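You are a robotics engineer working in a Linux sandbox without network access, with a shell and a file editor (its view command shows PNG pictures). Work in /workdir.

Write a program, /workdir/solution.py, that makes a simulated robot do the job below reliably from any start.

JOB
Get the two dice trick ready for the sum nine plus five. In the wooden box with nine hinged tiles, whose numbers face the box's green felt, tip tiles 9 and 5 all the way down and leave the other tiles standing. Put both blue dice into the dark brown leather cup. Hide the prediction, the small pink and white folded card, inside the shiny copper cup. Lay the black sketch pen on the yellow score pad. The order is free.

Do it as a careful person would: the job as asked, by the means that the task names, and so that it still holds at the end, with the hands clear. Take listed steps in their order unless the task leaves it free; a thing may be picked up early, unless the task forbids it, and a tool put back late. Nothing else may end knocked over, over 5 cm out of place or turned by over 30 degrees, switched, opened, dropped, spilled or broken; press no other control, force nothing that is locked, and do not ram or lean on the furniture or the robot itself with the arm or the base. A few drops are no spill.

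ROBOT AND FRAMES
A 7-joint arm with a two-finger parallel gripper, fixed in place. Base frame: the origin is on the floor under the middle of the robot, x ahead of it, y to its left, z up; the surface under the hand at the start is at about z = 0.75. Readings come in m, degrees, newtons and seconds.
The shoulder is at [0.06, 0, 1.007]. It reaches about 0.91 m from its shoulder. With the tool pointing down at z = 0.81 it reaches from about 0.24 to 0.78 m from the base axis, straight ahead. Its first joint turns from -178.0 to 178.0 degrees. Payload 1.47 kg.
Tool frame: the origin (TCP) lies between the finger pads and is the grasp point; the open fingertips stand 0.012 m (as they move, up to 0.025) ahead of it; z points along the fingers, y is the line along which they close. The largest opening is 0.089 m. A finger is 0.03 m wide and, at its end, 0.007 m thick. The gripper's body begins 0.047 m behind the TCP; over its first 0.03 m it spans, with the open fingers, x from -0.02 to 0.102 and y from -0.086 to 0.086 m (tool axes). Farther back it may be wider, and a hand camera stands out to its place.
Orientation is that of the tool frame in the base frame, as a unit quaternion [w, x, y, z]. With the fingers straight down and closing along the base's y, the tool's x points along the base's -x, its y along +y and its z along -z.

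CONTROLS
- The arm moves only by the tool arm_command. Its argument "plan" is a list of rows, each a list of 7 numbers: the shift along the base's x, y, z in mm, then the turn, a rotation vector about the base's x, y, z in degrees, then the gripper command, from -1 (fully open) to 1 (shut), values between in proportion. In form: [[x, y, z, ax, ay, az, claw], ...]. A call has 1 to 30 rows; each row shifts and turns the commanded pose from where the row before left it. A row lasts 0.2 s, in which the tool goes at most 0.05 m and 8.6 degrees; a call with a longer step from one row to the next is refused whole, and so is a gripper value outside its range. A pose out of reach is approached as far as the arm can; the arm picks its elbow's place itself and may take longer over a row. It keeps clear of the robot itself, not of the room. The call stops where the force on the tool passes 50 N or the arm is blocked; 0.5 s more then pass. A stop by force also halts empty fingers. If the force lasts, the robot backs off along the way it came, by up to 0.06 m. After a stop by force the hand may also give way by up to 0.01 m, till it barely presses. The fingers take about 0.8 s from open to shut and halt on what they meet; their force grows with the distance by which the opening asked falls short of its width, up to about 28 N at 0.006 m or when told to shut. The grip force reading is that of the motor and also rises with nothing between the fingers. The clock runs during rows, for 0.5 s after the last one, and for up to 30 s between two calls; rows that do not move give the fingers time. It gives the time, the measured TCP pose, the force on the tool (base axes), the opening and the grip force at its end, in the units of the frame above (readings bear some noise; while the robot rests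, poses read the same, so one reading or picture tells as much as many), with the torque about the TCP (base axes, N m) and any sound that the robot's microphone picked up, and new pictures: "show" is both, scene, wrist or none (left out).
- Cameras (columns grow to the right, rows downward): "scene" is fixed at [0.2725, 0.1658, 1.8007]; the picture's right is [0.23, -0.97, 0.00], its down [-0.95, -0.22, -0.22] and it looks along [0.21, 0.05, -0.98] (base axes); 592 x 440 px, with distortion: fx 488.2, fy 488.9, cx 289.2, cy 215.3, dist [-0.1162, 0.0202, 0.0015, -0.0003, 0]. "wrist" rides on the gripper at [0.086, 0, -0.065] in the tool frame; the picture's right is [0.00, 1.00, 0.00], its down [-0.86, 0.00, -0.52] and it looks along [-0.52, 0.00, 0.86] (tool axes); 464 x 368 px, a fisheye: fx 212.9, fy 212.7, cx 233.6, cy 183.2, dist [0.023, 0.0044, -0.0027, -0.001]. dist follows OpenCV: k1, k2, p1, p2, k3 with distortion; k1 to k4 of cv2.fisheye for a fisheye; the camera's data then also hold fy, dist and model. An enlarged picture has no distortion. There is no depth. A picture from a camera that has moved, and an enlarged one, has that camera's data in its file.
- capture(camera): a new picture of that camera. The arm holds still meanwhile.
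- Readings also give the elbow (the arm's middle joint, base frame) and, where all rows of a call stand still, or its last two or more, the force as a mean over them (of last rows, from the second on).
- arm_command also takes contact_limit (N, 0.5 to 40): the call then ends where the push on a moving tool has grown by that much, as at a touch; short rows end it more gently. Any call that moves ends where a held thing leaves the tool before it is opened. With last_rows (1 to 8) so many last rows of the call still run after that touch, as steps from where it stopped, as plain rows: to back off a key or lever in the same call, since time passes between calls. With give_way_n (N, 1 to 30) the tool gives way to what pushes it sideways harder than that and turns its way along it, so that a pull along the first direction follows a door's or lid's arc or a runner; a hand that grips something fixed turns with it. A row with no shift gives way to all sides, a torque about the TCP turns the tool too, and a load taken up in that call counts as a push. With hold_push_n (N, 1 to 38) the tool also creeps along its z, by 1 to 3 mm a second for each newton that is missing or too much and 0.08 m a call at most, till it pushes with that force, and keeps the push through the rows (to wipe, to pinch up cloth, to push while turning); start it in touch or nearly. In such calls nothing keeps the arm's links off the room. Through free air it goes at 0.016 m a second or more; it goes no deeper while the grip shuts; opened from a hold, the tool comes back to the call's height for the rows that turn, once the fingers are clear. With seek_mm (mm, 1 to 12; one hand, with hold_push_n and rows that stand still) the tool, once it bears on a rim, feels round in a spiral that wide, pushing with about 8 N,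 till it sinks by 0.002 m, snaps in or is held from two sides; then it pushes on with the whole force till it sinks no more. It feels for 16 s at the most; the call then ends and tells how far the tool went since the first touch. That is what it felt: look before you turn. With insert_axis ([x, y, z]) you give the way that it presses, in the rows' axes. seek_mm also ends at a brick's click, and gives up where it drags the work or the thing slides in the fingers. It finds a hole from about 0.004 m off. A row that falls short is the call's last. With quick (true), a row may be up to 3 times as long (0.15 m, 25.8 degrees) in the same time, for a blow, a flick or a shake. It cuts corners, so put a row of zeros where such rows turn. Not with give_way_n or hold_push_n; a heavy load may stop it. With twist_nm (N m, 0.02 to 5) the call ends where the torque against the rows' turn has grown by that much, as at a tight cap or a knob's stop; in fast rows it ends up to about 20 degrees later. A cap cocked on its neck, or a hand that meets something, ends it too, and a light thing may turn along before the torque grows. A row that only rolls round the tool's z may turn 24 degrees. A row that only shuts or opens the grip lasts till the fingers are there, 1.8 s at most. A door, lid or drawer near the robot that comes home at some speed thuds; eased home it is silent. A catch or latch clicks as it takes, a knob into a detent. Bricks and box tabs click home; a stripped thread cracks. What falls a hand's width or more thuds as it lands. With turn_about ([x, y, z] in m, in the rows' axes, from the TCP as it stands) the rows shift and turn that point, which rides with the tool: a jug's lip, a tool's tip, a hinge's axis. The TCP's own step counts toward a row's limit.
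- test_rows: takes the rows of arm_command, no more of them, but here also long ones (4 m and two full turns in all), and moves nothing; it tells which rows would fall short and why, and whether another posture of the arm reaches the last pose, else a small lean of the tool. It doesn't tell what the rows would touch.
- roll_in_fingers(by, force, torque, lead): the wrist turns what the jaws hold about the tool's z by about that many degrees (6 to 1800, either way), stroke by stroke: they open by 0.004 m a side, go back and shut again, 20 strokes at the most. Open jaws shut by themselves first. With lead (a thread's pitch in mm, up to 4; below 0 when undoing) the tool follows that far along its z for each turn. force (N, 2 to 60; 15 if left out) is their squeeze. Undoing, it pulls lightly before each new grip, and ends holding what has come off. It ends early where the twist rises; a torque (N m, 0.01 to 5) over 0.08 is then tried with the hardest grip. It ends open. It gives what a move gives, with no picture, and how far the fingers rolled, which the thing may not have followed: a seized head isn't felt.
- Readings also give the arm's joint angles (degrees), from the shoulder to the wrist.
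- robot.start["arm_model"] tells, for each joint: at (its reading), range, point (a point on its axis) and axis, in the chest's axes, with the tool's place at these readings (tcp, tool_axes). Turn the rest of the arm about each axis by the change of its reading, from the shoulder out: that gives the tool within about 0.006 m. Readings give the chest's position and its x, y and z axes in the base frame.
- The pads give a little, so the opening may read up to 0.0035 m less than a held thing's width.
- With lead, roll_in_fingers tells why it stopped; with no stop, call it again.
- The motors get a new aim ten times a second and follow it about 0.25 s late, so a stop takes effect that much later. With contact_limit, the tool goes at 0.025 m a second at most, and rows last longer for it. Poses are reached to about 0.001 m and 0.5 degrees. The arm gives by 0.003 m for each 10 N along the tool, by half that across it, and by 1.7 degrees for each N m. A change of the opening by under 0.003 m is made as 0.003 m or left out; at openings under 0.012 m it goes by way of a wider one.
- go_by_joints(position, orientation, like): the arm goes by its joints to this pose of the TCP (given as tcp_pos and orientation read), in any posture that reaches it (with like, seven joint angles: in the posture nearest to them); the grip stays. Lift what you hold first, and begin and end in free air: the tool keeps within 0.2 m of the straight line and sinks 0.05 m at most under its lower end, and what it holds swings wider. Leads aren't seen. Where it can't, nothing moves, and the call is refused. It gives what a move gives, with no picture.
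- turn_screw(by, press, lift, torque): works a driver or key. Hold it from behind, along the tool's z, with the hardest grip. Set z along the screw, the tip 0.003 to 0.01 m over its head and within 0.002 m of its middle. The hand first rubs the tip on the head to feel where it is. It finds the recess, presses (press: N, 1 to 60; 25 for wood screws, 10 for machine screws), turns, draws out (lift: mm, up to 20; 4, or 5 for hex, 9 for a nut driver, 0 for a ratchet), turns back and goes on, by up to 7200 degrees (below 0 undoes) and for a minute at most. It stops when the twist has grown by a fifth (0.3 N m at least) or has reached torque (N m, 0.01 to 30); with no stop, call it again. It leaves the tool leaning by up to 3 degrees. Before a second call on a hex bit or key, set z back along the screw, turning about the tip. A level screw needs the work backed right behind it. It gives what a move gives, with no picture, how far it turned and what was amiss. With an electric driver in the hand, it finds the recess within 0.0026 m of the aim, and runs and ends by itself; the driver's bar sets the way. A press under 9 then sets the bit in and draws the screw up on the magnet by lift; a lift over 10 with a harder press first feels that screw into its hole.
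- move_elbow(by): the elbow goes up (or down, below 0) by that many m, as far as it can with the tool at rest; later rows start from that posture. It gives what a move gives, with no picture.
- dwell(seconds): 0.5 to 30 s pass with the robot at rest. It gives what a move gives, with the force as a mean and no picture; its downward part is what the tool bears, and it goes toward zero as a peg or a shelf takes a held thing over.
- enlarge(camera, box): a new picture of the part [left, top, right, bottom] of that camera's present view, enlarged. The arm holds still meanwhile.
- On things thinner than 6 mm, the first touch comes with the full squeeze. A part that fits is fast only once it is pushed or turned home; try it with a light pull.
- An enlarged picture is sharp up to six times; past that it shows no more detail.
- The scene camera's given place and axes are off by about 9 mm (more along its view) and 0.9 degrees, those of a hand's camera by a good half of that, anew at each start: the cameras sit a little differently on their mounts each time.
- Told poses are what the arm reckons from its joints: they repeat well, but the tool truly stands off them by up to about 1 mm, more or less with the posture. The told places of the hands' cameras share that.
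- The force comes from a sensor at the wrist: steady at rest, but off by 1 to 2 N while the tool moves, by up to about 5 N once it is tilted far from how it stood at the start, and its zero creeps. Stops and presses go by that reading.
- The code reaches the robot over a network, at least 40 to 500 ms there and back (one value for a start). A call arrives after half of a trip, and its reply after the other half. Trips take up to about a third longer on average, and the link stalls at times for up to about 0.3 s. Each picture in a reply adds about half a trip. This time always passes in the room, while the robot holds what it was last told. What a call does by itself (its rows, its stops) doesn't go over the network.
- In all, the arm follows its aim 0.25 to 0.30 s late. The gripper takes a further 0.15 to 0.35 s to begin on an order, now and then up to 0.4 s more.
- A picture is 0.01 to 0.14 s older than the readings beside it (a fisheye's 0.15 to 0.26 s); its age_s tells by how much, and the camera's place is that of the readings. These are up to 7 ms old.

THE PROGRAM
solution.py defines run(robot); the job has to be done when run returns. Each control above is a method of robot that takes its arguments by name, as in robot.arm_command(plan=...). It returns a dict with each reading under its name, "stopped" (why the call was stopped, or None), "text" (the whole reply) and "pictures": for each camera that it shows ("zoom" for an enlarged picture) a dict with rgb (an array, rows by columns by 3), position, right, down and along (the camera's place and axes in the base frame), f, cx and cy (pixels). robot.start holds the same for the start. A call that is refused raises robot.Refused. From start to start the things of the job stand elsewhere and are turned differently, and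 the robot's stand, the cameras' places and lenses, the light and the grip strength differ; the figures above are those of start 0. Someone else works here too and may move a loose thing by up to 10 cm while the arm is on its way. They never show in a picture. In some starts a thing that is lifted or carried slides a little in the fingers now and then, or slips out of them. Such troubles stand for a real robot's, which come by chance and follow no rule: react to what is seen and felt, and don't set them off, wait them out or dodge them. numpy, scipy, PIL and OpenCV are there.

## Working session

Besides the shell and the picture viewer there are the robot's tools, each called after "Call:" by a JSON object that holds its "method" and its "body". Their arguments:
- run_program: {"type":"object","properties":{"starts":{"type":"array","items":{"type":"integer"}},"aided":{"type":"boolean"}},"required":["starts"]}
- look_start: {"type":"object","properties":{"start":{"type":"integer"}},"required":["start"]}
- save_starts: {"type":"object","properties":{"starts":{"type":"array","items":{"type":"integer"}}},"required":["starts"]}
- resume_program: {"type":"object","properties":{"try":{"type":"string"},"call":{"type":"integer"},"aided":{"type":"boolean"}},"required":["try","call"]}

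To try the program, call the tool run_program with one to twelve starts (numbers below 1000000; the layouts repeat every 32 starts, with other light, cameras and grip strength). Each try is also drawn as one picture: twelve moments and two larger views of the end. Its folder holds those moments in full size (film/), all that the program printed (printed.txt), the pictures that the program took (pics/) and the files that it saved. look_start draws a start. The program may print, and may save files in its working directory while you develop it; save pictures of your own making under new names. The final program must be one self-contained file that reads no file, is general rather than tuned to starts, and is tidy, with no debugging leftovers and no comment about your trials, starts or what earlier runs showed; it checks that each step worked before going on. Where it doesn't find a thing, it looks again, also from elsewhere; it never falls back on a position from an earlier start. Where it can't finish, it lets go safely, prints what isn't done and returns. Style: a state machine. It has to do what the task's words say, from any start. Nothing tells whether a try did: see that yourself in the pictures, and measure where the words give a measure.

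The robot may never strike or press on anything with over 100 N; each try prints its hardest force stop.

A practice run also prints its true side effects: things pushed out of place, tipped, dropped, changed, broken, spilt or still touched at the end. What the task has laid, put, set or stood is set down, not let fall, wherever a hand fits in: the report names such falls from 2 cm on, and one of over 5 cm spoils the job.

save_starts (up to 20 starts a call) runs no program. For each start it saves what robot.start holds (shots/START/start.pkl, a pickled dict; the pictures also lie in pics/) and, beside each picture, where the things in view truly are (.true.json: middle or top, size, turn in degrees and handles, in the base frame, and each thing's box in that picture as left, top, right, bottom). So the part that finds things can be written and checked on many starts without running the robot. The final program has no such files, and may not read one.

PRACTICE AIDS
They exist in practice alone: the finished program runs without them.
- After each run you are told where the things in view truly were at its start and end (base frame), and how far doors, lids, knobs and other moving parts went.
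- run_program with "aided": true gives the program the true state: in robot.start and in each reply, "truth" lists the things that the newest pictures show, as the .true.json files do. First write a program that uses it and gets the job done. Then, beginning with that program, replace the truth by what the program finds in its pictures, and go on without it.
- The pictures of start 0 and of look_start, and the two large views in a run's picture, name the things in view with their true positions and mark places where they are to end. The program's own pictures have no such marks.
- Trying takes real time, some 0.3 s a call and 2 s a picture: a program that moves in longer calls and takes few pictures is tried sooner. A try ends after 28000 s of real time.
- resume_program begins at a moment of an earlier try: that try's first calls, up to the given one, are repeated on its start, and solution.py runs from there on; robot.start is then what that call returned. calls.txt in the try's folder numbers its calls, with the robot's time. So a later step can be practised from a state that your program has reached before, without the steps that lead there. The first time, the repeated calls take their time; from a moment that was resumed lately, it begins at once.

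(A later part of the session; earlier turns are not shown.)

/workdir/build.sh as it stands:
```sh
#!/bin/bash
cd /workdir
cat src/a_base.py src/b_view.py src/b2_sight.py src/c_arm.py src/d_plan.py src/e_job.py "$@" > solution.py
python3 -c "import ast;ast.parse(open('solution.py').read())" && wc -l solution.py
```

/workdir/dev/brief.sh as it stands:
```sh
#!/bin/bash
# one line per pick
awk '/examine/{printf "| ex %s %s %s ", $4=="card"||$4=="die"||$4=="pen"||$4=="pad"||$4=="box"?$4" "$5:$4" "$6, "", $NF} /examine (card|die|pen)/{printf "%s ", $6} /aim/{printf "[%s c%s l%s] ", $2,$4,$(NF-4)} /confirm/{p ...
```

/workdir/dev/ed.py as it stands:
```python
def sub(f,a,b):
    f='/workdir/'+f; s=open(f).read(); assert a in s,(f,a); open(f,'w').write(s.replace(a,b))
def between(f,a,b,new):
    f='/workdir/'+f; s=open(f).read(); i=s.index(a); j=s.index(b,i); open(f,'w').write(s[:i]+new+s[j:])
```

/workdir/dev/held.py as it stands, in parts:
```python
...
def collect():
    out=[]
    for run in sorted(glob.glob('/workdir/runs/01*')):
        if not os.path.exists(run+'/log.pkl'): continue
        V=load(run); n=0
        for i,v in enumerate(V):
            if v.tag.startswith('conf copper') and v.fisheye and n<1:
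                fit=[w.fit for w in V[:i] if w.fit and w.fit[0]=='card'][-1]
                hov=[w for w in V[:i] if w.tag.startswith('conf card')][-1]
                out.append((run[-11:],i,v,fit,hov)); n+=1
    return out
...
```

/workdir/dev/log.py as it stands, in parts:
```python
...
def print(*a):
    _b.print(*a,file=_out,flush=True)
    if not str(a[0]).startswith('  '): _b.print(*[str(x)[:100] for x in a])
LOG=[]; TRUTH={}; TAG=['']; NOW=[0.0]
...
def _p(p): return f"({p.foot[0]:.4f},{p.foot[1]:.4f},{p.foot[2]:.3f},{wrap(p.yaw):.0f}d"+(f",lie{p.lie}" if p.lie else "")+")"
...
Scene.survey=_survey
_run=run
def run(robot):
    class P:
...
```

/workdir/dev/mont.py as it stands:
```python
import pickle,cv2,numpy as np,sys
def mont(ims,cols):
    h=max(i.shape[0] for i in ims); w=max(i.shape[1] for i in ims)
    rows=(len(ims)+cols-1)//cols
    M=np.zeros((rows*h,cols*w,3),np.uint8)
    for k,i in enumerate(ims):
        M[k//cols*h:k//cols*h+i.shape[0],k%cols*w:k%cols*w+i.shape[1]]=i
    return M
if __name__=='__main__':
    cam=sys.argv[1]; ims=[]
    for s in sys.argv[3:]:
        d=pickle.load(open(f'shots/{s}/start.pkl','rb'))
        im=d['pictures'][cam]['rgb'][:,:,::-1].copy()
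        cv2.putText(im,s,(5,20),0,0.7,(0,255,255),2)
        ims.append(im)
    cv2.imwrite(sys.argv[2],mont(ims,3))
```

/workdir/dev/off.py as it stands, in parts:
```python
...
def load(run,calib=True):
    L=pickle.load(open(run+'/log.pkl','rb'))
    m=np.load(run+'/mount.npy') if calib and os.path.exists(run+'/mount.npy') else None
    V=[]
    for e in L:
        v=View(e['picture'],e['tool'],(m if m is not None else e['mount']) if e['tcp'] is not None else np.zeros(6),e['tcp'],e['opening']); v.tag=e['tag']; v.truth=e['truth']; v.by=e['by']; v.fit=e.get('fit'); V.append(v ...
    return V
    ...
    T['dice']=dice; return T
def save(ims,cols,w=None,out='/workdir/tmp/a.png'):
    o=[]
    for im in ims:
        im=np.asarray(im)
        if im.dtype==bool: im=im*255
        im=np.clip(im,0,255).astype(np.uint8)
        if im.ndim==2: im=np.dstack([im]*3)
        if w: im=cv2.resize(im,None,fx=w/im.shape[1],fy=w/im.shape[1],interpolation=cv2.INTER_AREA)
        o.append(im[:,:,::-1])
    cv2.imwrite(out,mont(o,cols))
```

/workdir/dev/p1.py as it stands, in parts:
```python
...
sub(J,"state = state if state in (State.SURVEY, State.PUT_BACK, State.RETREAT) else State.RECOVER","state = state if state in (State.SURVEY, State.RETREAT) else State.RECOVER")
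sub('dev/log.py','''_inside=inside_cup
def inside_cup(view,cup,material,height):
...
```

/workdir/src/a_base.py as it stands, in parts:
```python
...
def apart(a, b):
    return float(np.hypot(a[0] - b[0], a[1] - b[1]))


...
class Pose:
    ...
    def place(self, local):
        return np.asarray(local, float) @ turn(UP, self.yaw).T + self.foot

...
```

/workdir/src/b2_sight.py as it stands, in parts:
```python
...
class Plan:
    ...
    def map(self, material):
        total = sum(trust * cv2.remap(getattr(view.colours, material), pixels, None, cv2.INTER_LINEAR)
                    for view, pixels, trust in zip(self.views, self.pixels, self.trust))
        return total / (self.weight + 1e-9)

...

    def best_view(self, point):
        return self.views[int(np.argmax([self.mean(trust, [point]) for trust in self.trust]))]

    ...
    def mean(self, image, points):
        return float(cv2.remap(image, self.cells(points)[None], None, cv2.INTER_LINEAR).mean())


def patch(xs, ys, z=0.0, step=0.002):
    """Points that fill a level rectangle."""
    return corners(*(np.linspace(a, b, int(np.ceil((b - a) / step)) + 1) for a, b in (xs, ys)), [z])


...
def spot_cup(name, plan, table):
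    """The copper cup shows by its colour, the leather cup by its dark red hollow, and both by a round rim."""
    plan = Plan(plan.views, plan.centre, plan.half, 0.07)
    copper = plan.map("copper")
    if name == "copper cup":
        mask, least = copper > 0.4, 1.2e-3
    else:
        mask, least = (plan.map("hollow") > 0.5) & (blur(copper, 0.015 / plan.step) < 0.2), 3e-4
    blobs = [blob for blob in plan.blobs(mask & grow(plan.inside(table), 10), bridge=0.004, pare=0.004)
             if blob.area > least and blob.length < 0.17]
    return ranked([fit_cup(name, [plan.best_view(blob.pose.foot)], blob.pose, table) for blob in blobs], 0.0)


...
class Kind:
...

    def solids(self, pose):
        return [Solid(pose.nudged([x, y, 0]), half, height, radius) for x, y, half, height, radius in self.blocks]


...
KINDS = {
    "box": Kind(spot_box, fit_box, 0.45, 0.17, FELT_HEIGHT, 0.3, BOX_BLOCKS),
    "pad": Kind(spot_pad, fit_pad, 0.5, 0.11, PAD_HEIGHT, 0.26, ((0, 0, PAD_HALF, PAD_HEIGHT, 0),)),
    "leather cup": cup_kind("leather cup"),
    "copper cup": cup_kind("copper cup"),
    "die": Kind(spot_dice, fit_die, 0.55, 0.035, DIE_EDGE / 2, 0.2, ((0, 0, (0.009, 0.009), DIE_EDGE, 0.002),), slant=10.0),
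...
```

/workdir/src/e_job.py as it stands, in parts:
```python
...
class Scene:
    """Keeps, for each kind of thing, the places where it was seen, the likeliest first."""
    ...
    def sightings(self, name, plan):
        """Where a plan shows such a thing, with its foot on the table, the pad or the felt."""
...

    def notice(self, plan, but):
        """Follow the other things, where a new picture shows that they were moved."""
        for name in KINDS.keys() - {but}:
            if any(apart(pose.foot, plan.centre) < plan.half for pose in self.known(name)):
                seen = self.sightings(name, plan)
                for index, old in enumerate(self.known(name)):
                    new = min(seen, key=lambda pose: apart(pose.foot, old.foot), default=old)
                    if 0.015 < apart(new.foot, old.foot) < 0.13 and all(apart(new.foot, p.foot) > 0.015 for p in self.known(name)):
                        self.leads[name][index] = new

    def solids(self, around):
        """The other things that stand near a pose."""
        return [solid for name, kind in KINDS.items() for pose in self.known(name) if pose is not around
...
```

Call:
{"method": "run_program", "body": {"starts": [69], "aided": true}}

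```text
start 69: the program ran to its end; ended at 649 s after 417 calls; force stops 0; side effects: pen was dropped, not set down; picture: runs/016_start69/film.png
truly, at the start (base frame, m): number nine tile middle [0.421, 0.446, 0.789], turned to -0.0 degrees (shut 0.0, open 118.0); number five tile middle [0.504, 0.363, 0.789], turned to -0.0 degrees (shut 0.0, open 118.0); blue die middle [0.307, 0.509, 0.759], turned 51.0 degrees; dice cup middle [0.34, 0.387, 0.794], turned -27.0 degrees; blue die middle [0.55, 0.173, 0.759], turned 96.0 degrees; folded card middle [0.455, 0.049, 0.75], turned -48.0 degrees; conjuring cup middle [0.18, 0.762, 0.79], turned 146.0 degrees; black sketch pen middle [0.234, 0.324, 0.755], turned -40.0 degrees; score pad middle [0.764, -0.076, 0.754], turned -92.0 degrees; pen cap middle [0.19, 0.362, 0.755], turned -40.0 degrees; number eight tile middle [0.441, 0.425, 0.789], turned to -0.0 degrees (shut 0.0, open 118.0); number seven tile middle [0.462, 0.404, 0.789], turned to -0.0 degrees (shut 0.0, open 118.0); number six tile middle [0.483, 0.383, 0.789], turned to -0.0 degrees (shut 0.0, open 118.0)
truly, at the end (base frame, m): number nine tile middle [0.421, 0.446, 0.789], turned to -0.0 degrees (shut 0.0, open 118.0); number five tile middle [0.504, 0.363, 0.789], turned to -0.0 degrees (shut 0.0, open 118.0); blue die middle [0.342, 0.377, 0.764], turned -35.0 degrees; dice cup middle [0.34, 0.387, 0.794], turned -27.0 degrees; blue die middle [0.326, 0.392, 0.764], turned -5.0 degrees; folded card middle [0.455, 0.049, 0.75], turned -48.0 degrees; conjuring cup middle [0.18, 0.762, 0.79], turned 146.0 degrees; black sketch pen middle [0.761, -0.08, 0.762], turned 108.0 degrees; score pad middle [0.764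, -0.076, 0.754], turned -91.0 degrees; number eight tile middle [0.441, 0.425, 0.789], turned to -0.0 degrees (shut 0.0, open 118.0); number seven tile middle [0.462, 0.404, 0.789], turned to -0.0 degrees (shut 0.0, open 118.0); number six tile middle [0.483, 0.383, 0.789], turned to -0.0 degrees (shut 0.0, open 118.0); number four tile middle [0.525, 0.342, 0.789], turned to -0.0 degrees (shut 0.0, open 118.0); number tile box middle [0.552, 0.41, 0.768], turned 135.0 degrees; number three tile middle [0.546, 0.321, 0.789], turned to -0.0 degrees (shut 0.0, open 118.0); number two tile middle [0.567, 0.3, 0.789], turned to -0.0 degrees (shut 0.0, open 118.0)
truly, parts that move: number nine tile turns from 0 (shut) to 118 (open) degrees: -0 at the start, -0 to -0 on the way, -0 at the end; number five tile turns from 0 (shut) to 118 (open) degrees: -0 at the start, -0 to -0 on the way, -0 at the end; number eight tile turns from 0 (shut) to 118 (open) degrees: -0 at the start, -0 to -0 on the way, -0 at the end; number seven tile turns from 0 (shut) to 118 (open) degrees: -0 at the start, -0 to -0 on the way, -0 at the end; number six tile turns from 0 (shut) to 118 (open) degrees: -0 at the start, -0 to -0 on the way, -0 at the end; number four tile turns from 0 (shut) to 118 (open) degrees: -0 at the start, -0 to -0 on the way, -0 at the end; number three tile turns from 0 (shut) to 118 (open) degrees: -0 at the start, -0 to -0 on the way, -0 at the end; number two tile turns from 0 (shut) to 118 (open) degrees: -0 at the start, -0 to -0 on the way, -0 at the end
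spot [0.13800538 0.55183074 0.75      ] 0.16558760404586792
deliver: stopped in row 11: the held thing left the tool; the commanded pose is now the measured one
The trick is ready.
end t 648.9
```

```bash
cd /workdir; dev/brief.sh runs/016_start69
```

```text
| ex leather 0.76  d0.0 | ex die 0.94  d0.8 (0.3073,0.5056,0.750,141d) [pick c1 l0] cf 0.92 d0.3 shut 0.0179 0.1] held 0.0179
| ex die -1414.00  d45.0 (0.1384,0.5070,0.750,0d) | ex die 0.94  d0.8 (0.0420,0.7001,0.750,124d) [pick c17 l15] cf 0.94 d0.5 shut 0.0179 0.2] held 0.0179
| ex die -1586.00  d45.0 (0.1388,0.5066,0.750,0d) | ex die 0.91  d0.7 (0.3613,0.5721,0.750,94d) [pick c2 l0] cf 0.93 d0.7 shut 0.0179 -0.3] held 0.0179
| ex die -4015.00  d41.0 (0.1247,0.5139,0.750,-22d) | ex die 0.88  d1.5 (0.5489,0.1696,0.750,-174d) [pick c1 l0] cf 0.90 d0.0 shut 0.0179 -0.1] held 0.0179
| ex die -1392.00  d45.0 (0.1374,0.5069,0.750,0d) | ex die 0.95  d0.6 (0.0549,0.6620,0.750,41d) [pick c2 l0] cf 0.94 d1.0 shut 0.0179 0.1] held 0.0179
| ex die -1826.00  d45.0 (0.1397,0.5069,0.750,0d) | ex die 0.92  d0.5 (0.2303,0.5896,0.750,102d) [pick c1 l0] cf 0.94 d0.8 shut 0.0179 -0.4] held 0.0179
| ex die -1427.00  d45.0 (0.1380,0.5059,0.750,0d) | ex die 0.93  d0.3 (0.2462,0.6731,0.750,49d) [pick c6 l0] cf 0.93 d2.6 shut 0.0179 -0.6] held 0.0179
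| ex die 0.92  d0.5 (0.1333,0.5338,0.750,111d) [pick c1 l0] cf 0.94 d0.8 shut 0.0179 -0.1] held 0.0179
| ex die -4099.00  d41.0 (0.1249,0.5134,0.750,-22d) | ex die 0.94  d1.3 (-0.0478,0.5825,0.750,-169d) [pick c0 l0] cf 0.93 d0.0 shut 0.0179 -0.4] held 0.0179
| ex die -3264.00  d41.8 (0.1341,0.5107,0.750,-8d) | ex die 0.93  d1.4 (0.4298,0.7149,0.750,38d) [pick c31 l30] cf 0.92 d0.2 shut 0.0179 -0.4] [deliver c-5 l10] cf 0.50 d3.2 | ex leather 0.16  d13.7 | ex leather 0.75  d0.5   inside unred 199 mm2
| ex die 0.93  d1.8 (0.3069,0.8079,0.750,147d) [pick c91 l45] cf 0.96 d0.8 shut 0.022 -0.3] [deliver c5 l0] cf 0.49 d3.0 | ex leather 0.74  d0.5   inside unred 460 mm2
| ex pad 0.89  d0.5 | ex pen 0.00  d0.0 (0.2185,0.2073,0.750,112d) | ex pen 1.00  d1.1 (0.2325,0.3256,0.750,141d) [pick c14 l0] cf 0.86 d2.5 shut 0.008 -0.7] held 389.6
STOP held stopped

!! deliver: stopped in row 11: the held thing left the tool; the commanded pose is now the me
| ex pad 0.89  d0.9 | ex pen 0.94  d2.9 (0.1562,0.5185,0.750,84d) [pick c10 l0] cf 0.83 d2.2 shut 0.008 0.0] held 0.008
| ex pen 0.77  d2.0 (0.1303,0.5427,0.750,52d) [pick c12 l0] cf 0.69 d1.8 shut 0.008 -0.2] held 0.008
| ex pen 0.78  d1.0 (0.1407,0.5509,0.750,57d) [pick c11 l0] cf 0.67 d0.7 shut 0.008 -0.3] held 0.008
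| ex pen 0.94  d1.3 (0.1298,0.5457,0.750,91d) [pick c11 l0] cf 0.90 d1.6 shut 0.008 -0.1] held 0.008
| ex pen 0.93  d0.8 (0.1345,0.5616,0.750,142d) [pick c13 l0] cf 0.84 d2.5 shut 0.008 -0.3] held 0.008
| ex pen 0.83  d2.8 (0.1341,0.5451,0.750,61d) [pick c11 l0] cf 0.70 d1.3 shut 0.008 -0.5] held 0.008
| ex pen 0.95  d1.7 (0.1468,0.5454,0.750,133d) [pick c13 l0] cf 0.88 d2.0 shut 0.008 -0.6] held 0.008
| ex pen 0.94  d0.4 (0.1543,0.5441,0.750,92d) [pick c11 l0] cf 0.86 d0.6 shut 0.008 0.1] held 0.008
| ex pen 0.96  d0.9 (0.1371,0.5412,0.750,135d) [pick c13 l0] cf 0.86 d1.8 shut 0.008 -0.7] [deliver c10 l6] cf 0.85 d0.8 STOP | ex pad 0.87  d1.3 | ex leather 0.76  d0.5   inside unred 455 mm2
```

```bash
cd /workdir/dev; python3 - <<'E'
from ed import *
J='src/e_job.py'
between(J,"    def notice(self","    def solids(self",'''    def notice(self, plan, but):
        """Follow the other things, where a new picture shows their places empty and them nearby."""
        for name in KINDS.keys() - {but}:
            known, reach = self.known(name), KINDS[name].radius
            in_view = [pose for pose in known if plan.covers(pose.place(patch((-reach, reach), (-reach, reach), step=0.01)))]
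            seen = self.sightings(name, plan) if in_view else []
            for old in in_view:
                new = min(seen, key=lambda pose: apart(pose.foot, old.foot), default=old)
                if apart(new.foot, old.foot) < 0.13 and all(apart(new.foot, pose.foot) > 0.015 for pose in known):
                    self.leads[name][known.index(old)] = new

''')
sub('src/b2_sight.py',"""    def best_view(self""",'''    def covers(self, points):
        return self.mean(self.seen.astype(np.float32), points) > 0.9

    def best_view(self''')
sub('dev/log.py',"_run=run\n",'''_no=Scene.notice
def _notice(self,plan,but):
    b={k:list(self.known(k)) for k in KINDS}; _no(self,plan,but)
    for k in KINDS:
        for o,n in zip(b[k],self.known(k)):
            if o is not n: print('  noticed',k,_p(o),'->',_p(n),'view',len(LOG)-1)
Scene.notice=_notice
_run=run
''')
E
cd ..; ./build.sh dev/log.py
```

```text
1456 solution.py
```

Call:
{"method": "run_program", "body": {"starts": [96,97,99,100,103,105,107,108]}}

```text
start 96: the program ran to its end; ended at 386 s after 194 calls; force stops 0; side effects: none; picture: runs/017_start96/film.png
truly, at the start (base frame, m): number nine tile middle [0.491, 0.446, 0.789], turned to -0.0 degrees (shut 0.0, open 118.0); number five tile middle [0.575, 0.363, 0.789], turned to -0.0 degrees (shut 0.0, open 118.0); blue die middle [0.51, 0.331, 0.759], turned 13.0 degrees; dice cup middle [0.249, 0.551, 0.794], turned -100.0 degrees; blue die middle [0.494, 0.081, 0.759], turned 155.0 degrees; folded card middle [0.581, 0.219, 0.75], turned -178.0 degrees; conjuring cup middle [0.424, 0.615, 0.79], turned -62.0 degrees; black sketch pen middle [0.304, 0.325, 0.755], turned -40.0 degrees; score pad middle [0.607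, -0.019, 0.754], turned -127.0 degrees
truly, at the end (base frame, m): number nine tile middle [0.511, 0.466, 0.766], turned to 118.0 degrees (shut 0.0, open 118.0); number five tile middle [0.594, 0.383, 0.766], turned to 118.0 degrees (shut 0.0, open 118.0); dice cup middle [0.249, 0.551, 0.794], turned -100.0 degrees; blue die middle [0.24, 0.567, 0.767], turned 173.0 degrees; folded card middle [0.431, 0.612, 0.776], turned -135.0 degrees; conjuring cup middle [0.424, 0.615, 0.79], turned -62.0 degrees; black sketch pen middle [0.605, -0.02, 0.763], turned 162.0 degrees; score pad middle [0.607, -0.019, 0.754], turned -127.0 degrees; number eight tile middle [0.512, 0.425, 0.789], turned to -0.0 degrees (shut 0.0, open 118.0); number seven tile middle [0.533, 0.405, 0.789], turned to -0.0 degrees (shut 0.0, open 118.0); number six tile middle [0.554, 0.384, 0.789], turned to -0.0 degrees (shut 0.0, open 118.0); folded card leaf middle [0.421, 0.624, 0.776], turned to 0.1 degrees (shut -50.0, open 120.0); number four tile middle [0.595, 0.342, 0.789], turned to -0.0 degrees (shut 0.0, open 118.0); number tile box middle [0.622, 0.41, 0.768], turned 135.0 degrees; number three tile middle [0.616, 0.321, 0.789], turned to -0.0 degrees (shut 0.0, open 118.0); number two tile middle [0.637, 0.3, 0.789], turned to -0.0 degrees (shut 0.0, open 118.0)
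truly, parts that move: number nine tile turns from 0 (shut) to 118 (open) degrees: -0 at the start, -0 to 118 on the way, 118 at the end; number five tile turns from 0 (shut) to 118 (open) degrees: -0 at the start, -0 to 118 on the way, 118 at the end; number eight tile turns from 0 (shut) to 118 (open) degrees: -0 at the start, -0 to -0 on the way, -0 at the end; number seven tile turns from 0 (shut) to 118 (open) degrees: -0 at the start, -0 to -0 on the way, -0 at the end; number six tile turns from 0 (shut) to 118 (open) degrees: -0 at the start, -0 to -0 on the way, -0 at the end; number four tile turns from 0 (shut) to 118 (open) degrees: -0 at the start, -0 to -0 on the way, -0 at the end; number three tile turns from 0 (shut) to 118 (open) degrees: -0 at the start, -0 to -0 on the way, -0 at the end; number one tile turns from 0 (shut) to 118 (open) degrees: -0 at the start, -0 to -0 on the way, -0 at the end
The trick is ready.
end t 385.3

start 97: the program ran to its end; ended at 274 s after 172 calls; force stops 0; side effects: none; picture: runs/017_start97/film.png
truly, at the start (base frame, m): number nine tile middle [0.421, 0.446, 0.789], turned to -0.0 degrees (shut 0.0, open 118.0); number five tile middle [0.504, 0.363, 0.789], turned to -0.0 degrees (shut 0.0, open 118.0); blue die middle [0.481, 0.158, 0.759], turned 129.0 degrees; dice cup middle [0.096, 0.544, 0.794], turned 101.0 degrees; blue die middle [0.404, 0.196, 0.759], turned -38.0 degrees; folded card middle [0.503, 0.044, 0.75], turned -24.0 degrees; conjuring cup middle [0.295, 0.821, 0.79], turned 66.0 degrees; black sketch pen middle [0.234, 0.324, 0.755], turned -40.0 degrees; score pad middle [0.641, 0.075, 0.754], turned -151.0 degrees; folded card leaf middle [0.5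, 0.037, 0.764], turned to 0.3 degrees (shut -50.0, open 120.0)
truly, at the end (base frame, m): number nine tile middle [0.44, 0.466, 0.766], turned to 118.0 degrees (shut 0.0, open 118.0); number five tile middle [0.524, 0.382, 0.766], turned to 118.0 degrees (shut 0.0, open 118.0); dice cup middle [0.096, 0.544, 0.794], turned 101.0 degrees; folded card middle [0.3, 0.824, 0.776], turned -29.0 degrees; conjuring cup middle [0.295, 0.821, 0.79], turned 66.0 degrees; black sketch pen middle [0.643, 0.073, 0.763], turned -41.0 degrees; score pad middle [0.641, 0.075, 0.754], turned -151.0 degrees; number eight tile middle [0.441, 0.425, 0.789], turned to -0.0 degrees (shut 0.0, open 118.0); number seven tile middle [0.462, 0.404, 0.789], turned to -0.0 degrees (shut 0.0, open 118.0); number six tile middle [0.483, 0.383, 0.789], turned to -0.0 degrees (shut 0.0, open 118.0); number four tile middle [0.525, 0.342, 0.789], turned to -0.0 degrees (shut 0.0, open 118.0); number tile box middle [0.552, 0.41, 0.768], turned 135.0 degrees; number three tile middle [0.546, 0.321, 0.789], turned to -0.0 degrees (shut 0.0, open 118.0); number two tile middle [0.567, 0.3, 0.789], turned to -0.0 degrees (shut 0.0, open 118.0); number one tile middle [0.587, 0.279, 0.789], turned to -0.0 degrees (shut 0.0, open 118.0); playing card middle [0.7, 0.582, 0.771], turned -38.0 degrees
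truly, parts that move: number nine tile turns from 0 (shut) to 118 (open) degrees: -0 at the start, -0 to 118 on the way, 118 at the end; number five tile turns from 0 (shut) to 118 (open) degrees: -0 at the start, -0 to 118 on the way, 118 at the end; folded card leaf turns from -50 (shut) to 120 (open) degrees: 0.3 at the start, -3 to 6.9 on the way, -3 at the end; number eight tile turns from 0 (shut) to 118 (open) degrees: -0 at the start, -0 to -0 on the way, -0 at the end; number seven tile turns from 0 (shut) to 118 (open) degrees: -0 at the start, -0 to -0 on the way, -0 at the end; number six tile turns from 0 (shut) to 118 (open) degrees: -0 at the start, -0 to -0 on the way, -0 at the end; number four tile turns from 0 (shut) to 118 (open) degrees: -0 at the start, -0 to -0 on the way, -0 at the end; number three tile turns from 0 (shut) to 118 (open) degrees: -0 at the start, -0 to -0 on the way, -0 at the end
pick: stopped in row 6: the held thing left the tool; the commanded pose is now the measured one
The trick is ready.
end t 273.8

start 99: the program ran to its end; ended at 299 s after 184 calls; force stops 0; side effects: none; picture: runs/017_start99/film.png
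truly, at the start (base frame, m): number nine tile middle [0.456, 0.482, 0.789], turned to -0.0 degrees (shut 0.0, open 118.0); number five tile middle [0.539, 0.398, 0.789], turned to -0.0 degrees (shut 0.0, open 118.0); blue die middle [0.494, 0.328, 0.759], turned 28.0 degrees; dice cup middle [0.23, 0.513, 0.794], turned -88.0 degrees; blue die middle [0.536, 0.136, 0.759], turned -41.0 degrees; folded card middle [0.543, 0.207, 0.75], turned 17.0 degrees; conjuring cup middle [0.281, 0.801, 0.79], turned 131.0 degrees; black sketch pen middle [0.269, 0.36, 0.755], turned -40.0 degrees; score pad middle [0.78, -0.068, 0.754], turned 104.0 degrees; pen cap middle [0.225, 0.397, 0.755], turned -40.0 degrees; number eight tile middle [0.477, 0.461, 0.789], turned to -0.0 degrees (shut 0.0, open 118.0); number seven tile middle [0.497, 0.44, 0.789], turned to -0.0 degrees (shut 0.0, open 118.0)
truly, at the end (base frame, m): number nine tile middle [0.476, 0.501, 0.766], turned to 118.0 degrees (shut 0.0, open 118.0); number five tile middle [0.559, 0.418, 0.766], turned to 118.0 degrees (shut 0.0, open 118.0); dice cup middle [0.23, 0.513, 0.794], turned -88.0 degrees; folded card middle [0.286, 0.807, 0.776], turned -38.0 degrees; conjuring cup middle [0.281, 0.801, 0.79], turned 131.0 degrees; black sketch pen middle [0.775, -0.068, 0.763], turned 174.0 degrees; score pad middle [0.78, -0.068, 0.754], turned 104.0 degrees; number eight tile middle [0.477, 0.461, 0.789], turned to -0.0 degrees (shut 0.0, open 118.0); number seven tile middle [0.497, 0.44, 0.789], turned to -0.0 degrees (shut 0.0, open 118.0); number six tile middle [0.518, 0.419, 0.789], turned to -0.0 degrees (shut 0.0, open 118.0); number four tile middle [0.56, 0.377, 0.789], turned to -0.0 degrees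 (shut 0.0, open 118.0); number three tile middle [0.581, 0.356, 0.789], turned to -0.0 degrees (shut 0.0, open 118.0); number tile box middle [0.587, 0.446, 0.768], turned 135.0 degrees; number two tile middle [0.602, 0.336, 0.789], turned to -0.0 degrees (shut 0.0, open 118.0); number one tile middle [0.623, 0.315, 0.789], turned to -0.0 degrees (shut 0.0, open 118.0)
truly, parts that move: number nine tile turns from 0 (shut) to 118 (open) degrees: -0 at the start, -0 to 118 on the way, 118 at the end; number five tile turns from 0 (shut) to 118 (open) degrees: -0 at the start, -0 to 118 on the way, 118 at the end; number eight tile turns from 0 (shut) to 118 (open) degrees: -0 at the start, -0 to -0 on the way, -0 at the end; number seven tile turns from 0 (shut) to 118 (open) degrees: -0 at the start, -0 to -0 on the way, -0 at the end; number six tile turns from 0 (shut) to 118 (open) degrees: -0 at the start, -0 to -0 on the way, -0 at the end; number four tile turns from 0 (shut) to 118 (open) degrees: -0 at the start, -0 to -0 on the way, -0 at the end; number three tile turns from 0 (shut) to 118 (open) degrees: -0 at the start, -0 to -0 on the way, -0 at the end; number two tile turns from 0 (shut) to 118 (open) degrees: -0 at the start, -0 to -0 on the way, -0 at the end
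pick: stopped in row 6: the held thing left the tool; the commanded pose is now the measured one
The trick is ready.
end t 299.0

start 100: the program ran to its end; ended at 227 s after 155 calls; force stops 0; side effects: none; picture: runs/017_start100/film.png
truly, at the start (base frame, m): number nine tile middle [0.385, 0.482, 0.789], turned to -0.0 degrees (shut 0.0, open 118.0); number five tile middle [0.469, 0.398, 0.789], turned to -0.0 degrees (shut 0.0, open 118.0); blue die middle [0.182, 0.318, 0.759], turned 179.0 degrees; dice cup middle [0.225, 0.519, 0.794], turned 173.0 degrees; blue die middle [0.371, 0.169, 0.759], turned 4.0 degrees; folded card middle [0.463, 0.108, 0.75], turned 67.0 degrees; conjuring cup middle [0.275, 0.784, 0.79], turned -123.0 degrees; black sketch pen middle [0.198, 0.36, 0.755], turned -40.0 degrees; score pad middle [0.544, 0.011, 0.754], turned -36.0 degrees; number eight tile middle [0.406, 0.461, 0.789], turned to -0.0 degrees (shut 0.0, open 118.0); number seven tile middle [0.427, 0.44, 0.789], turned to -0.0 degrees (shut 0.0, open 118.0); number six tile middle [0.448, 0.419, 0.789], turned to -0.0 degrees (shut 0.0, open 118.0); pen cap middle [0.155, 0.397, 0.755], turned -40.0 degrees; number four tile middle [0.489, 0.377, 0.789], turned to -0.0 degrees (shut 0.0, open 118.0); number three tile middle [0.51, 0.356, 0.789], turned to -0.0 degrees (shut 0.0, open 118.0); number two tile middle [0.531, 0.336, 0.789], turned to -0.0 degrees (shut 0.0, open 118.0)
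truly, at the end (base frame, m): number nine tile middle [0.405, 0.501, 0.766], turned to 118.0 degrees (shut 0.0, open 118.0); number five tile middle [0.488, 0.418, 0.766], turned to 118.0 degrees (shut 0.0, open 118.0); dice cup middle [0.225, 0.519, 0.794], turned 173.0 degrees; blue die middle [0.226, 0.516, 0.782], turned 72.0 degrees; folded card middle [0.276, 0.791, 0.776], turned -45.0 degrees; conjuring cup middle [0.275, 0.784, 0.79], turned -123.0 degrees; black sketch pen middle [0.54, 0.007, 0.763], turned -147.0 degrees; score pad middle [0.544, 0.011, 0.754], turned -36.0 degrees; number eight tile middle [0.406, 0.461, 0.789], turned to -0.0 degrees (shut 0.0, open 118.0); number seven tile middle [0.427, 0.44, 0.789], turned to -0.0 degrees (shut 0.0, open 118.0); number six tile middle [0.448, 0.419, 0.789], turned to -0.0 degrees (shut 0.0, open 118.0); number four tile middle [0.489, 0.377, 0.789], turned to -0.0 degrees (shut 0.0, open 118.0); number three tile middle [0.51, 0.356, 0.789], turned to -0.0 degrees (shut 0.0, open 118.0); number tile box middle [0.516, 0.446, 0.768], turned 135.0 degrees; number two tile middle [0.531, 0.336, 0.789], turned to -0.0 degrees (shut 0.0, open 118.0); number one tile middle [0.552, 0.315, 0.789], turned to -0.0 degrees (shut 0.0, open 118.0)
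truly, parts that move: number nine tile turns from 0 (shut) to 118 (open) degrees: -0 at the start, -0 to 118 on the way, 118 at the end; number five tile turns from 0 (shut) to 118 (open) degrees: -0 at the start, -0 to 118 on the way, 118 at the end; number eight tile turns from 0 (shut) to 118 (open) degrees: -0 at the start, -0 to -0 on the way, -0 at the end; number seven tile turns from 0 (shut) to 118 (open) degrees: -0 at the start, -0 to -0 on the way, -0 at the end; number six tile turns from 0 (shut) to 118 (open) degrees: -0 at the start, -0 to -0 on the way, -0 at the end; number four tile turns from 0 (shut) to 118 (open) degrees: -0 at the start, -0 to -0 on the way, -0 at the end; number three tile turns from 0 (shut) to 118 (open) degrees: -0 at the start, -0 to -0 on the way, -0 at the end; number two tile turns from 0 (shut) to 118 (open) degrees: -0 at the start, -0 to -0 on the way, -0 at the end
The trick is ready.
end t 226.8

start 103: the program ran to its end; ended at 235 s after 155 calls; force stops 0; side effects: none; picture: runs/017_start103/film.png
truly, at the start (base frame, m): number nine tile middle [0.42, 0.446, 0.789], turned to -0.0 degrees (shut 0.0, open 118.0); number five tile middle [0.504, 0.363, 0.789], turned to -0.0 degrees (shut 0.0, open 118.0); blue die middle [0.409, 0.342, 0.759], turned -35.0 degrees; dice cup middle [0.205, 0.581, 0.794], turned 60.0 degrees; blue die middle [0.394, 0.172, 0.759], turned 147.0 degrees; folded card middle [0.36, 0.376, 0.75], turned -24.0 degrees; conjuring cup middle [0.297, 0.82, 0.79], turned 48.0 degrees; black sketch pen middle [0.234, 0.325, 0.755], turned -40.0 degrees; score pad middle [0.685, -0.093, 0.754], turned -15.0 degrees; folded card leaf middle [0.357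, 0.37, 0.764], turned to 0.3 degrees (shut -50.0, open 120.0); number six tile middle [0.483, 0.384, 0.789], turned to -0.0 degrees (shut 0.0, open 118.0); number seven tile middle [0.462, 0.405, 0.789], turned to -0.0 degrees (shut 0.0, open 118.0); number four tile middle [0.525, 0.342, 0.789], turned to -0.0 degrees (shut 0.0, open 118.0); number eight tile middle [0.441, 0.425, 0.789], turned to -0.0 degrees (shut 0.0, open 118.0); number three tile middle [0.546, 0.321, 0.789], turned to -0.0 degrees (shut 0.0, open 118.0)
truly, at the end (base frame, m): number nine tile middle [0.44, 0.466, 0.766], turned to 118.0 degrees (shut 0.0, open 118.0); number five tile middle [0.524, 0.383, 0.766], turned to 118.0 degrees (shut 0.0, open 118.0); blue die middle [0.205, 0.587, 0.764], turned -18.0 degrees; dice cup middle [0.205, 0.581, 0.794], turned 60.0 degrees; blue die middle [0.207, 0.566, 0.764], turned 164.0 degrees; folded card middle [0.298, 0.825, 0.776], turned -47.0 degrees; conjuring cup middle [0.297, 0.82, 0.79], turned 48.0 degrees; black sketch pen middle [0.679, -0.099, 0.763], turned -125.0 degrees; score pad middle [0.685, -0.093, 0.754], turned -15.0 degrees; number eight tile middle [0.441, 0.425, 0.789], turned to -0.0 degrees (shut 0.0, open 118.0); number seven tile middle [0.462, 0.405, 0.789], turned to -0.0 degrees (shut 0.0, open 118.0); number six tile middle [0.483, 0.384, 0.789], turned to -0.0 degrees (shut 0.0, open 118.0); number four tile middle [0.525, 0.342, 0.789], turned to -0.0 degrees (shut 0.0, open 118.0); number tile box middle [0.551, 0.41, 0.768], turned 135.0 degrees; number three tile middle [0.546, 0.321, 0.789], turned to -0.0 degrees (shut 0.0, open 118.0); number two tile middle [0.566, 0.3, 0.789], turned to -0.0 degrees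 (shut 0.0, open 118.0)
truly, parts that move: number nine tile turns from 0 (shut) to 118 (open) degrees: -0 at the start, -0 to 118 on the way, 118 at the end; number five tile turns from 0 (shut) to 118 (open) degrees: -0 at the start, -0 to 118 on the way, 118 at the end; folded card leaf turns from -50 (shut) to 120 (open) degrees: 0.3 at the start, -1.9 to 1.5 on the way, -1.9 at the end; number six tile turns from 0 (shut) to 118 (open) degrees: -0 at the start, -0 to -0 on the way, -0 at the end; number seven tile turns from 0 (shut) to 118 (open) degrees: -0 at the start, -0 to -0 on the way, -0 at the end; number four tile turns from 0 (shut) to 118 (open) degrees: -0 at the start, -0 to -0 on the way, -0 at the end; number eight tile turns from 0 (shut) to 118 (open) degrees: -0 at the start, -0 to -0 on the way, -0 at the end; number three tile turns from 0 (shut) to 118 (open) degrees: -0 at the start, -0 to -0 on the way, -0 at the end
The trick is ready.
end t 235.1

start 105: the program ran to its end; ended at 310 s after 156 calls; force stops 0; side effects: none; picture: runs/017_start105/film.png
truly, at the start (base frame, m): number nine tile middle [0.385, 0.482, 0.789], turned to -0.0 degrees (shut 0.0, open 118.0); number five tile middle [0.469, 0.398, 0.789], turned to -0.0 degrees (shut 0.0, open 118.0); blue die middle [0.156, 0.499, 0.759], turned -138.0 degrees; dice cup middle [0.092, 0.573, 0.794], turned 65.0 degrees; blue die middle [0.38, 0.159, 0.759], turned 77.0 degrees; folded card middle [0.387, 0.363, 0.75], turned -137.0 degrees; conjuring cup middle [0.26, 0.676, 0.79], turned -138.0 degrees; black sketch pen middle [0.198, 0.36, 0.755], turned -40.0 degrees; score pad middle [0.59, 0.064, 0.754], turned 64.0 degrees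; folded card leaf middle [0.382, 0.369, 0.764], turned to 0.3 degrees (shut -50.0, open 120.0); number two tile middle [0.531, 0.336, 0.789], turned to -0.0 degrees (shut 0.0, open 118.0); number three tile middle [0.51, 0.356, 0.789], turned to -0.0 degrees (shut 0.0, open 118.0); number one tile middle [0.552, 0.315, 0.789], turned to -0.0 degrees (shut 0.0, open 118.0); number four tile middle [0.489, 0.377, 0.789], turned to -0.0 degrees (shut 0.0, open 118.0); number six tile middle [0.448, 0.419, 0.789], turned to -0.0 degrees (shut 0.0, open 118.0); number seven tile middle [0.427, 0.44, 0.789], turned to -0.0 degrees (shut 0.0, open 118.0)
truly, at the end (base frame, m): number nine tile middle [0.405, 0.501, 0.766], turned to 118.0 degrees (shut 0.0, open 118.0); number five tile middle [0.488, 0.418, 0.766], turned to 118.0 degrees (shut 0.0, open 118.0); dice cup middle [0.092, 0.573, 0.794], turned 65.0 degrees; conjuring cup middle [0.26, 0.676, 0.79], turned -138.0 degrees; black sketch pen middle [0.584, 0.066, 0.763], turned 174.0 degrees; score pad middle [0.59, 0.064, 0.754], turned 64.0 degrees; number eight tile middle [0.406, 0.461, 0.789], turned to -0.0 degrees (shut 0.0, open 118.0); number seven tile middle [0.427, 0.44, 0.789], turned to -0.0 degrees (shut 0.0, open 118.0); number six tile middle [0.448, 0.419, 0.789], turned to -0.0 degrees (shut 0.0, open 118.0); number four tile middle [0.489, 0.377, 0.789], turned to -0.0 degrees (shut 0.0, open 118.0); number three tile middle [0.51, 0.356, 0.789], turned to -0.0 degrees (shut 0.0, open 118.0); number tile box middle [0.516, 0.446, 0.768], turned 135.0 degrees; number two tile middle [0.531, 0.336, 0.789], turned to -0.0 degrees (shut 0.0, open 118.0); number one tile middle [0.552, 0.315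, 0.789], turned to -0.0 degrees (shut 0.0, open 118.0); folded card leaf middle [0.261, 0.685, 0.776], turned to -1.9 degrees (shut -50.0, open 120.0); playing card middle [0.665, 0.618, 0.771], turned -38.0 degrees
truly, parts that move: number nine tile turns from 0 (shut) to 118 (open) degrees: -0 at the start, -0 to 118 on the way, 118 at the end; number five tile turns from 0 (shut) to 118 (open) degrees: -0 at the start, -0 to 118 on the way, 118 at the end; folded card leaf turns from -50 (shut) to 120 (open) degrees: 0.3 at the start, -1.9 to 2.1 on the way, -1.9 at the end; number two tile turns from 0 (shut) to 118 (open) degrees: -0 at the start, -0 to -0 on the way, -0 at the end; number three tile turns from 0 (shut) to 118 (open) degrees: -0 at the start, -0 to -0 on the way, -0 at the end; number one tile turns from 0 (shut) to 118 (open) degrees: -0 at the start, -0 to -0 on the way, -0 at the end; number four tile turns from 0 (shut) to 118 (open) degrees: -0 at the start, -0 to -0 on the way, -0 at the end; number six tile turns from 0 (shut) to 118 (open) degrees: -0 at the start, -0 to -0 on the way, -0 at the end
The trick is ready.
end t 309.3

start 107: the program ran to its end; ended at 261 s after 155 calls; force stops 0; side effects: none; picture: runs/017_start107/film.png
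truly, at the start (base frame, m): number nine tile middle [0.385, 0.481, 0.789], turned to -0.0 degrees (shut 0.0, open 118.0); number five tile middle [0.469, 0.398, 0.789], turned to -0.0 degrees (shut 0.0, open 118.0); blue die middle [0.281, 0.279, 0.759], turned -47.0 degrees; dice cup middle [0.256, 0.455, 0.794], turned 66.0 degrees; blue die middle [0.419, 0.083, 0.759], turned 15.0 degrees; folded card middle [0.342, 0.353, 0.75], turned -46.0 degrees; conjuring cup middle [0.295, 0.729, 0.79], turned 99.0 degrees; black sketch pen middle [0.199, 0.36, 0.755], turned -40.0 degrees; score pad middle [0.618, 0.192, 0.754], turned -131.0 degrees
truly, at the end (base frame, m): number nine tile middle [0.405, 0.501, 0.766], turned to 118.0 degrees (shut 0.0, open 118.0); number five tile middle [0.488, 0.418, 0.766], turned to 118.0 degrees (shut 0.0, open 118.0); dice cup middle [0.256, 0.455, 0.794], turned 66.0 degrees; blue die middle [0.259, 0.452, 0.782], turned 67.0 degrees; folded card middle [0.288, 0.73, 0.776], turned -5.0 degrees; conjuring cup middle [0.295, 0.729, 0.79], turned 99.0 degrees; black sketch pen middle [0.613, 0.194, 0.763], turned 159.0 degrees; score pad middle [0.618, 0.192, 0.754], turned -131.0 degrees; number eight tile middle [0.406, 0.461, 0.789], turned to -0.0 degrees (shut 0.0, open 118.0); number seven tile middle [0.427, 0.44, 0.789], turned to -0.0 degrees (shut 0.0, open 118.0); number six tile middle [0.448, 0.419, 0.789], turned to -0.0 degrees (shut 0.0, open 118.0); number four tile middle [0.49, 0.377, 0.789], turned to -0.0 degrees (shut 0.0, open 118.0); number three tile middle [0.51, 0.356, 0.789], turned to -0.0 degrees (shut 0.0, open 118.0); number tile box middle [0.516, 0.445, 0.768], turned 135.0 degrees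; number two tile middle [0.531, 0.335, 0.789], turned to -0.0 degrees (shut 0.0, open 118.0); number one tile middle [0.552, 0.315, 0.789], turned to -0.0 degrees (shut 0.0, open 118.0)
truly, parts that move: number nine tile turns from 0 (shut) to 118 (open) degrees: -0 at the start, -0 to 118 on the way, 118 at the end; number five tile turns from 0 (shut) to 118 (open) degrees: -0 at the start, -0 to 118 on the way, 118 at the end; number eight tile turns from 0 (shut) to 118 (open) degrees: -0 at the start, -0 to -0 on the way, -0 at the end; number seven tile turns from 0 (shut) to 118 (open) degrees: -0 at the start, -0 to -0 on the way, -0 at the end; folded card leaf turns from -50 (shut) to 120 (open) degrees: 0.3 at the start, -1.8 to 1.5 on the way, -1.2 at the end; number six tile turns from 0 (shut) to 118 (open) degrees: -0 at the start, -0 to -0 on the way, -0 at the end; number four tile turns from 0 (shut) to 118 (open) degrees: -0 at the start, -0 to -0 on the way, -0 at the end; number three tile turns from 0 (shut) to 118 (open) degrees: -0 at the start, -0 to -0 on the way, -0 at the end
The trick is ready.
end t 261.2

start 108: the program ran to its end; ended at 282 s after 156 calls; force stops 0; side effects: none; picture: runs/017_start108/film.png
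truly, at the start (base frame, m): number nine tile middle [0.385, 0.482, 0.789], turned to -0.0 degrees (shut 0.0, open 118.0); number five tile middle [0.469, 0.398, 0.789], turned to -0.0 degrees (shut 0.0, open 118.0); blue die middle [0.432, 0.179, 0.759], turned 3.0 degrees; dice cup middle [0.29, 0.445, 0.794], turned -135.0 degrees; blue die middle [0.32, 0.296, 0.759], turned 101.0 degrees; folded card middle [0.488, 0.249, 0.75], turned 64.0 degrees; conjuring cup middle [0.51, 0.709, 0.79], turned -36.0 degrees; black sketch pen middle [0.198, 0.36, 0.755], turned -40.0 degrees; score pad middle [0.67, 0.096, 0.754], turned 7.0 degrees; number three tile middle [0.51, 0.356, 0.789], turned to -0.0 degrees (shut 0.0, open 118.0); number four tile middle [0.489, 0.377, 0.789], turned to -0.0 degrees (shut 0.0, open 118.0); number two tile middle [0.531, 0.336, 0.789], turned to -0.0 degrees (shut 0.0, open 118.0); folded card leaf middle [0.495, 0.246, 0.764], turned to 0.3 degrees (shut -50.0, open 120.0); number one tile middle [0.552, 0.315, 0.789], turned to -0.0 degrees (shut 0.0, open 118.0); number six tile middle [0.448, 0.419, 0.789], turned to -0.0 degrees (shut 0.0, open 118.0); number seven tile middle [0.427, 0.44, 0.789], turned to -0.0 degrees (shut 0.0, open 118.0)
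truly, at the end (base frame, m): number nine tile middle [0.405, 0.501, 0.766], turned to 118.0 degrees (shut 0.0, open 118.0); number five tile middle [0.488, 0.418, 0.766], turned to 118.0 degrees (shut 0.0, open 118.0); dice cup middle [0.29, 0.445, 0.794], turned -135.0 degrees; blue die middle [0.28, 0.45, 0.764], turned 155.0 degrees; folded card middle [0.514, 0.711, 0.776], turned -57.0 degrees; conjuring cup middle [0.51, 0.709, 0.79], turned -36.0 degrees; black sketch pen middle [0.669, 0.093, 0.763], turned -102.0 degrees; score pad middle [0.67, 0.096, 0.754], turned 7.0 degrees; number eight tile middle [0.406, 0.461, 0.789], turned to -0.0 degrees (shut 0.0, open 118.0); number seven tile middle [0.427, 0.44, 0.789], turned to -0.0 degrees (shut 0.0, open 118.0); number six tile middle [0.448, 0.419, 0.789], turned to -0.0 degrees (shut 0.0, open 118.0); number four tile middle [0.489, 0.377, 0.789], turned to -0.0 degrees (shut 0.0, open 118.0); number three tile middle [0.51, 0.356, 0.789], turned to -0.0 degrees (shut 0.0, open 118.0); number tile box middle [0.516, 0.446, 0.768], turned 135.0 degrees; number two tile middle [0.531, 0.336, 0.789], turned to -0.0 degrees (shut 0.0, open 118.0); number one tile middle [0.552, 0.315, 0.789], turned to -0.0 degrees (shut 0.0, open 118.0)
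truly, parts that move: number nine tile turns from 0 (shut) to 118 (open) degrees: -0 at the start, -0 to 118 on the way, 118 at the end; number five tile turns from 0 (shut) to 118 (open) degrees: -0 at the start, -0 to 118 on the way, 118 at the end; number three tile turns from 0 (shut) to 118 (open) degrees: -0 at the start, -0 to -0 on the way, -0 at the end; number four tile turns from 0 (shut) to 118 (open) degrees: -0 at the start, -0 to -0 on the way, -0 at the end; number two tile turns from 0 (shut) to 118 (open) degrees: -0 at the start, -0 to -0 on the way, -0 at the end; folded card leaf turns from -50 (shut) to 120 (open) degrees: 0.3 at the start, -3.4 to 1 on the way, -3.4 at the end; number one tile turns from 0 (shut) to 118 (open) degrees: -0 at the start, -0 to -0 on the way, -0 at the end; number six tile turns from 0 (shut) to 118 (open) degrees: -0 at the start, -0 to -0 on the way, -0 at the end
The trick is ready.
end t 282.2
```

```bash
cd /workdir; cat > dev/ends.py <<'E'
import pickle,sys,glob,re,cv2,numpy as np
sys.path.insert(0,'/workdir/dev')
from mont import mont
ims=[]; runs=sorted(glob.glob(f'/workdir/runs/{sys.argv[1]}*'))
for run in runs:
    L=pickle.load(open(run+'/log.pkl','rb')); T=open(run+'/dev.txt').read()
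    print(run[-8:],'in',re.findall(r'inside unred (\d+)',T),'shut',re.findall(r'shut (\S+)',T),'min exam',min((float(s),n) for n,s in re.findall(r'examine ([a-z ]+) (\S+)',T)),'min conf',min((float(s),n) for n,s in re.findall(r'confirm ([a-z ]+) (\S+)',T)),'maxd',max((float(s),n) for n,s in re.findall(r'confirm ([a-z ]+) .* d(\S+)',T)),'crowd',max(map(int,re.findall(r'extra (\d+)',T))))
    for l in T.split('\n'):
        if 'noticed' in l or re.match(r'[a-z_]+:',l) or '[sound' in l or '[stop' in l and 'changed' not in l: print('     ',l[:60],l[-50:] if len(l)>110 else l[60:])
    for name in('leather cup','copper cup'):
        e=[e for e in L if e.get('fit') and e['fit'][0]==name and e['tag'].startswith('exam')][-1]
        im=e['picture']['rgb']; h,w=im.shape[:2]; im=255*(im[h//6:5*h//6,w//6:5*w//6,::-1]/255)**0.55
        im=cv2.resize(im,(150,150),interpolation=cv2.INTER_AREA).astype(np.uint8); cv2.putText(im,run.split('start')[1],(3,12),0,0.45,(0,255,255),1); ims.append(im)
cv2.imwrite('/workdir/tmp/a.png',mont(ims,8))
E
python3 dev/ends.py 017
```

```text
start100 in ['341', '127', '365', '130'] shut ['0.018', '0.018', '0.0112', '0.008'] min exam (0.72, 'box') min conf (0.55, 'leather cup') maxd (1.6, 'leather cup') crowd 14
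start103 in ['526', '43', '523', '65'] shut ['0.0179', '0.0184', '0.0108', '0.008'] min exam (0.66, 'pen') min conf (0.55, 'leather cup') maxd (3.0, 'box') crowd 24
start105 in ['583', '120', '586', '116'] shut ['0.018', '0.018', '0.0112', '0.0082'] min exam (0.74, 'box') min conf (0.55, 'leather cup') maxd (2.4, 'pen') crowd 0
start107 in ['310', '80', '316', '65'] shut ['0.0179', '0.0179', '0.0118', '0.008'] min exam (0.74, 'box') min conf (0.51, 'leather cup') maxd (3.8, 'box') crowd 6
        noticed pen (0.5884,0.2026,0.758,0d) -> (0.6172,0.1919,0.7 50,-21d) view 43
start108 in ['552', '111', '556', '108'] shut ['0.018', '0.018', '0.0116', '0.008'] min exam (0.75, 'box') min conf (0.55, 'leather cup') maxd (2.8, 'box') crowd 0
_start96 in ['493', '120', '518', '94'] shut ['0.0201', '0.018', '0.0112', '0.0081'] min exam (0.71, 'box') min conf (0.54, 'leather cup') maxd (2.4, 'pen') crowd 23
_start97 in ['540', '140', '543', '128'] shut ['0.0179', '0.0179', '0.0129', '0.0081', '0.0081'] min exam (0.74, 'box') min conf (0.53, 'leather cup') maxd (6.0, 'pen') crowd 0
        [stop] 176.3 stopped in row 6: the held thing left the too one [0.2337, 0.3278, 0.9002] [0.1, -0.2, -0.1] 0.0
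        [sound] 176.3 ['heard: thud'] 
      pick: stopped in row 6: the held thing left the tool; the co mmanded pose is now the measured one
_start99 in ['570', '160', '570', '178'] shut ['0.0181', '0.0181', '0.0116', '0.0108', '0.008'] min exam (0.74, 'box') min conf (0.53, 'leather cup') maxd (1.9, 'box') crowd 9
        [stop] 126.0 stopped in row 6: the held thing left the too one [0.5435, 0.2001, 0.8978] [-0.5, 0.5, -0.2] 0.0
      pick: stopped in row 6: the held thing left the tool; the co mmanded pose is now the measured one
```

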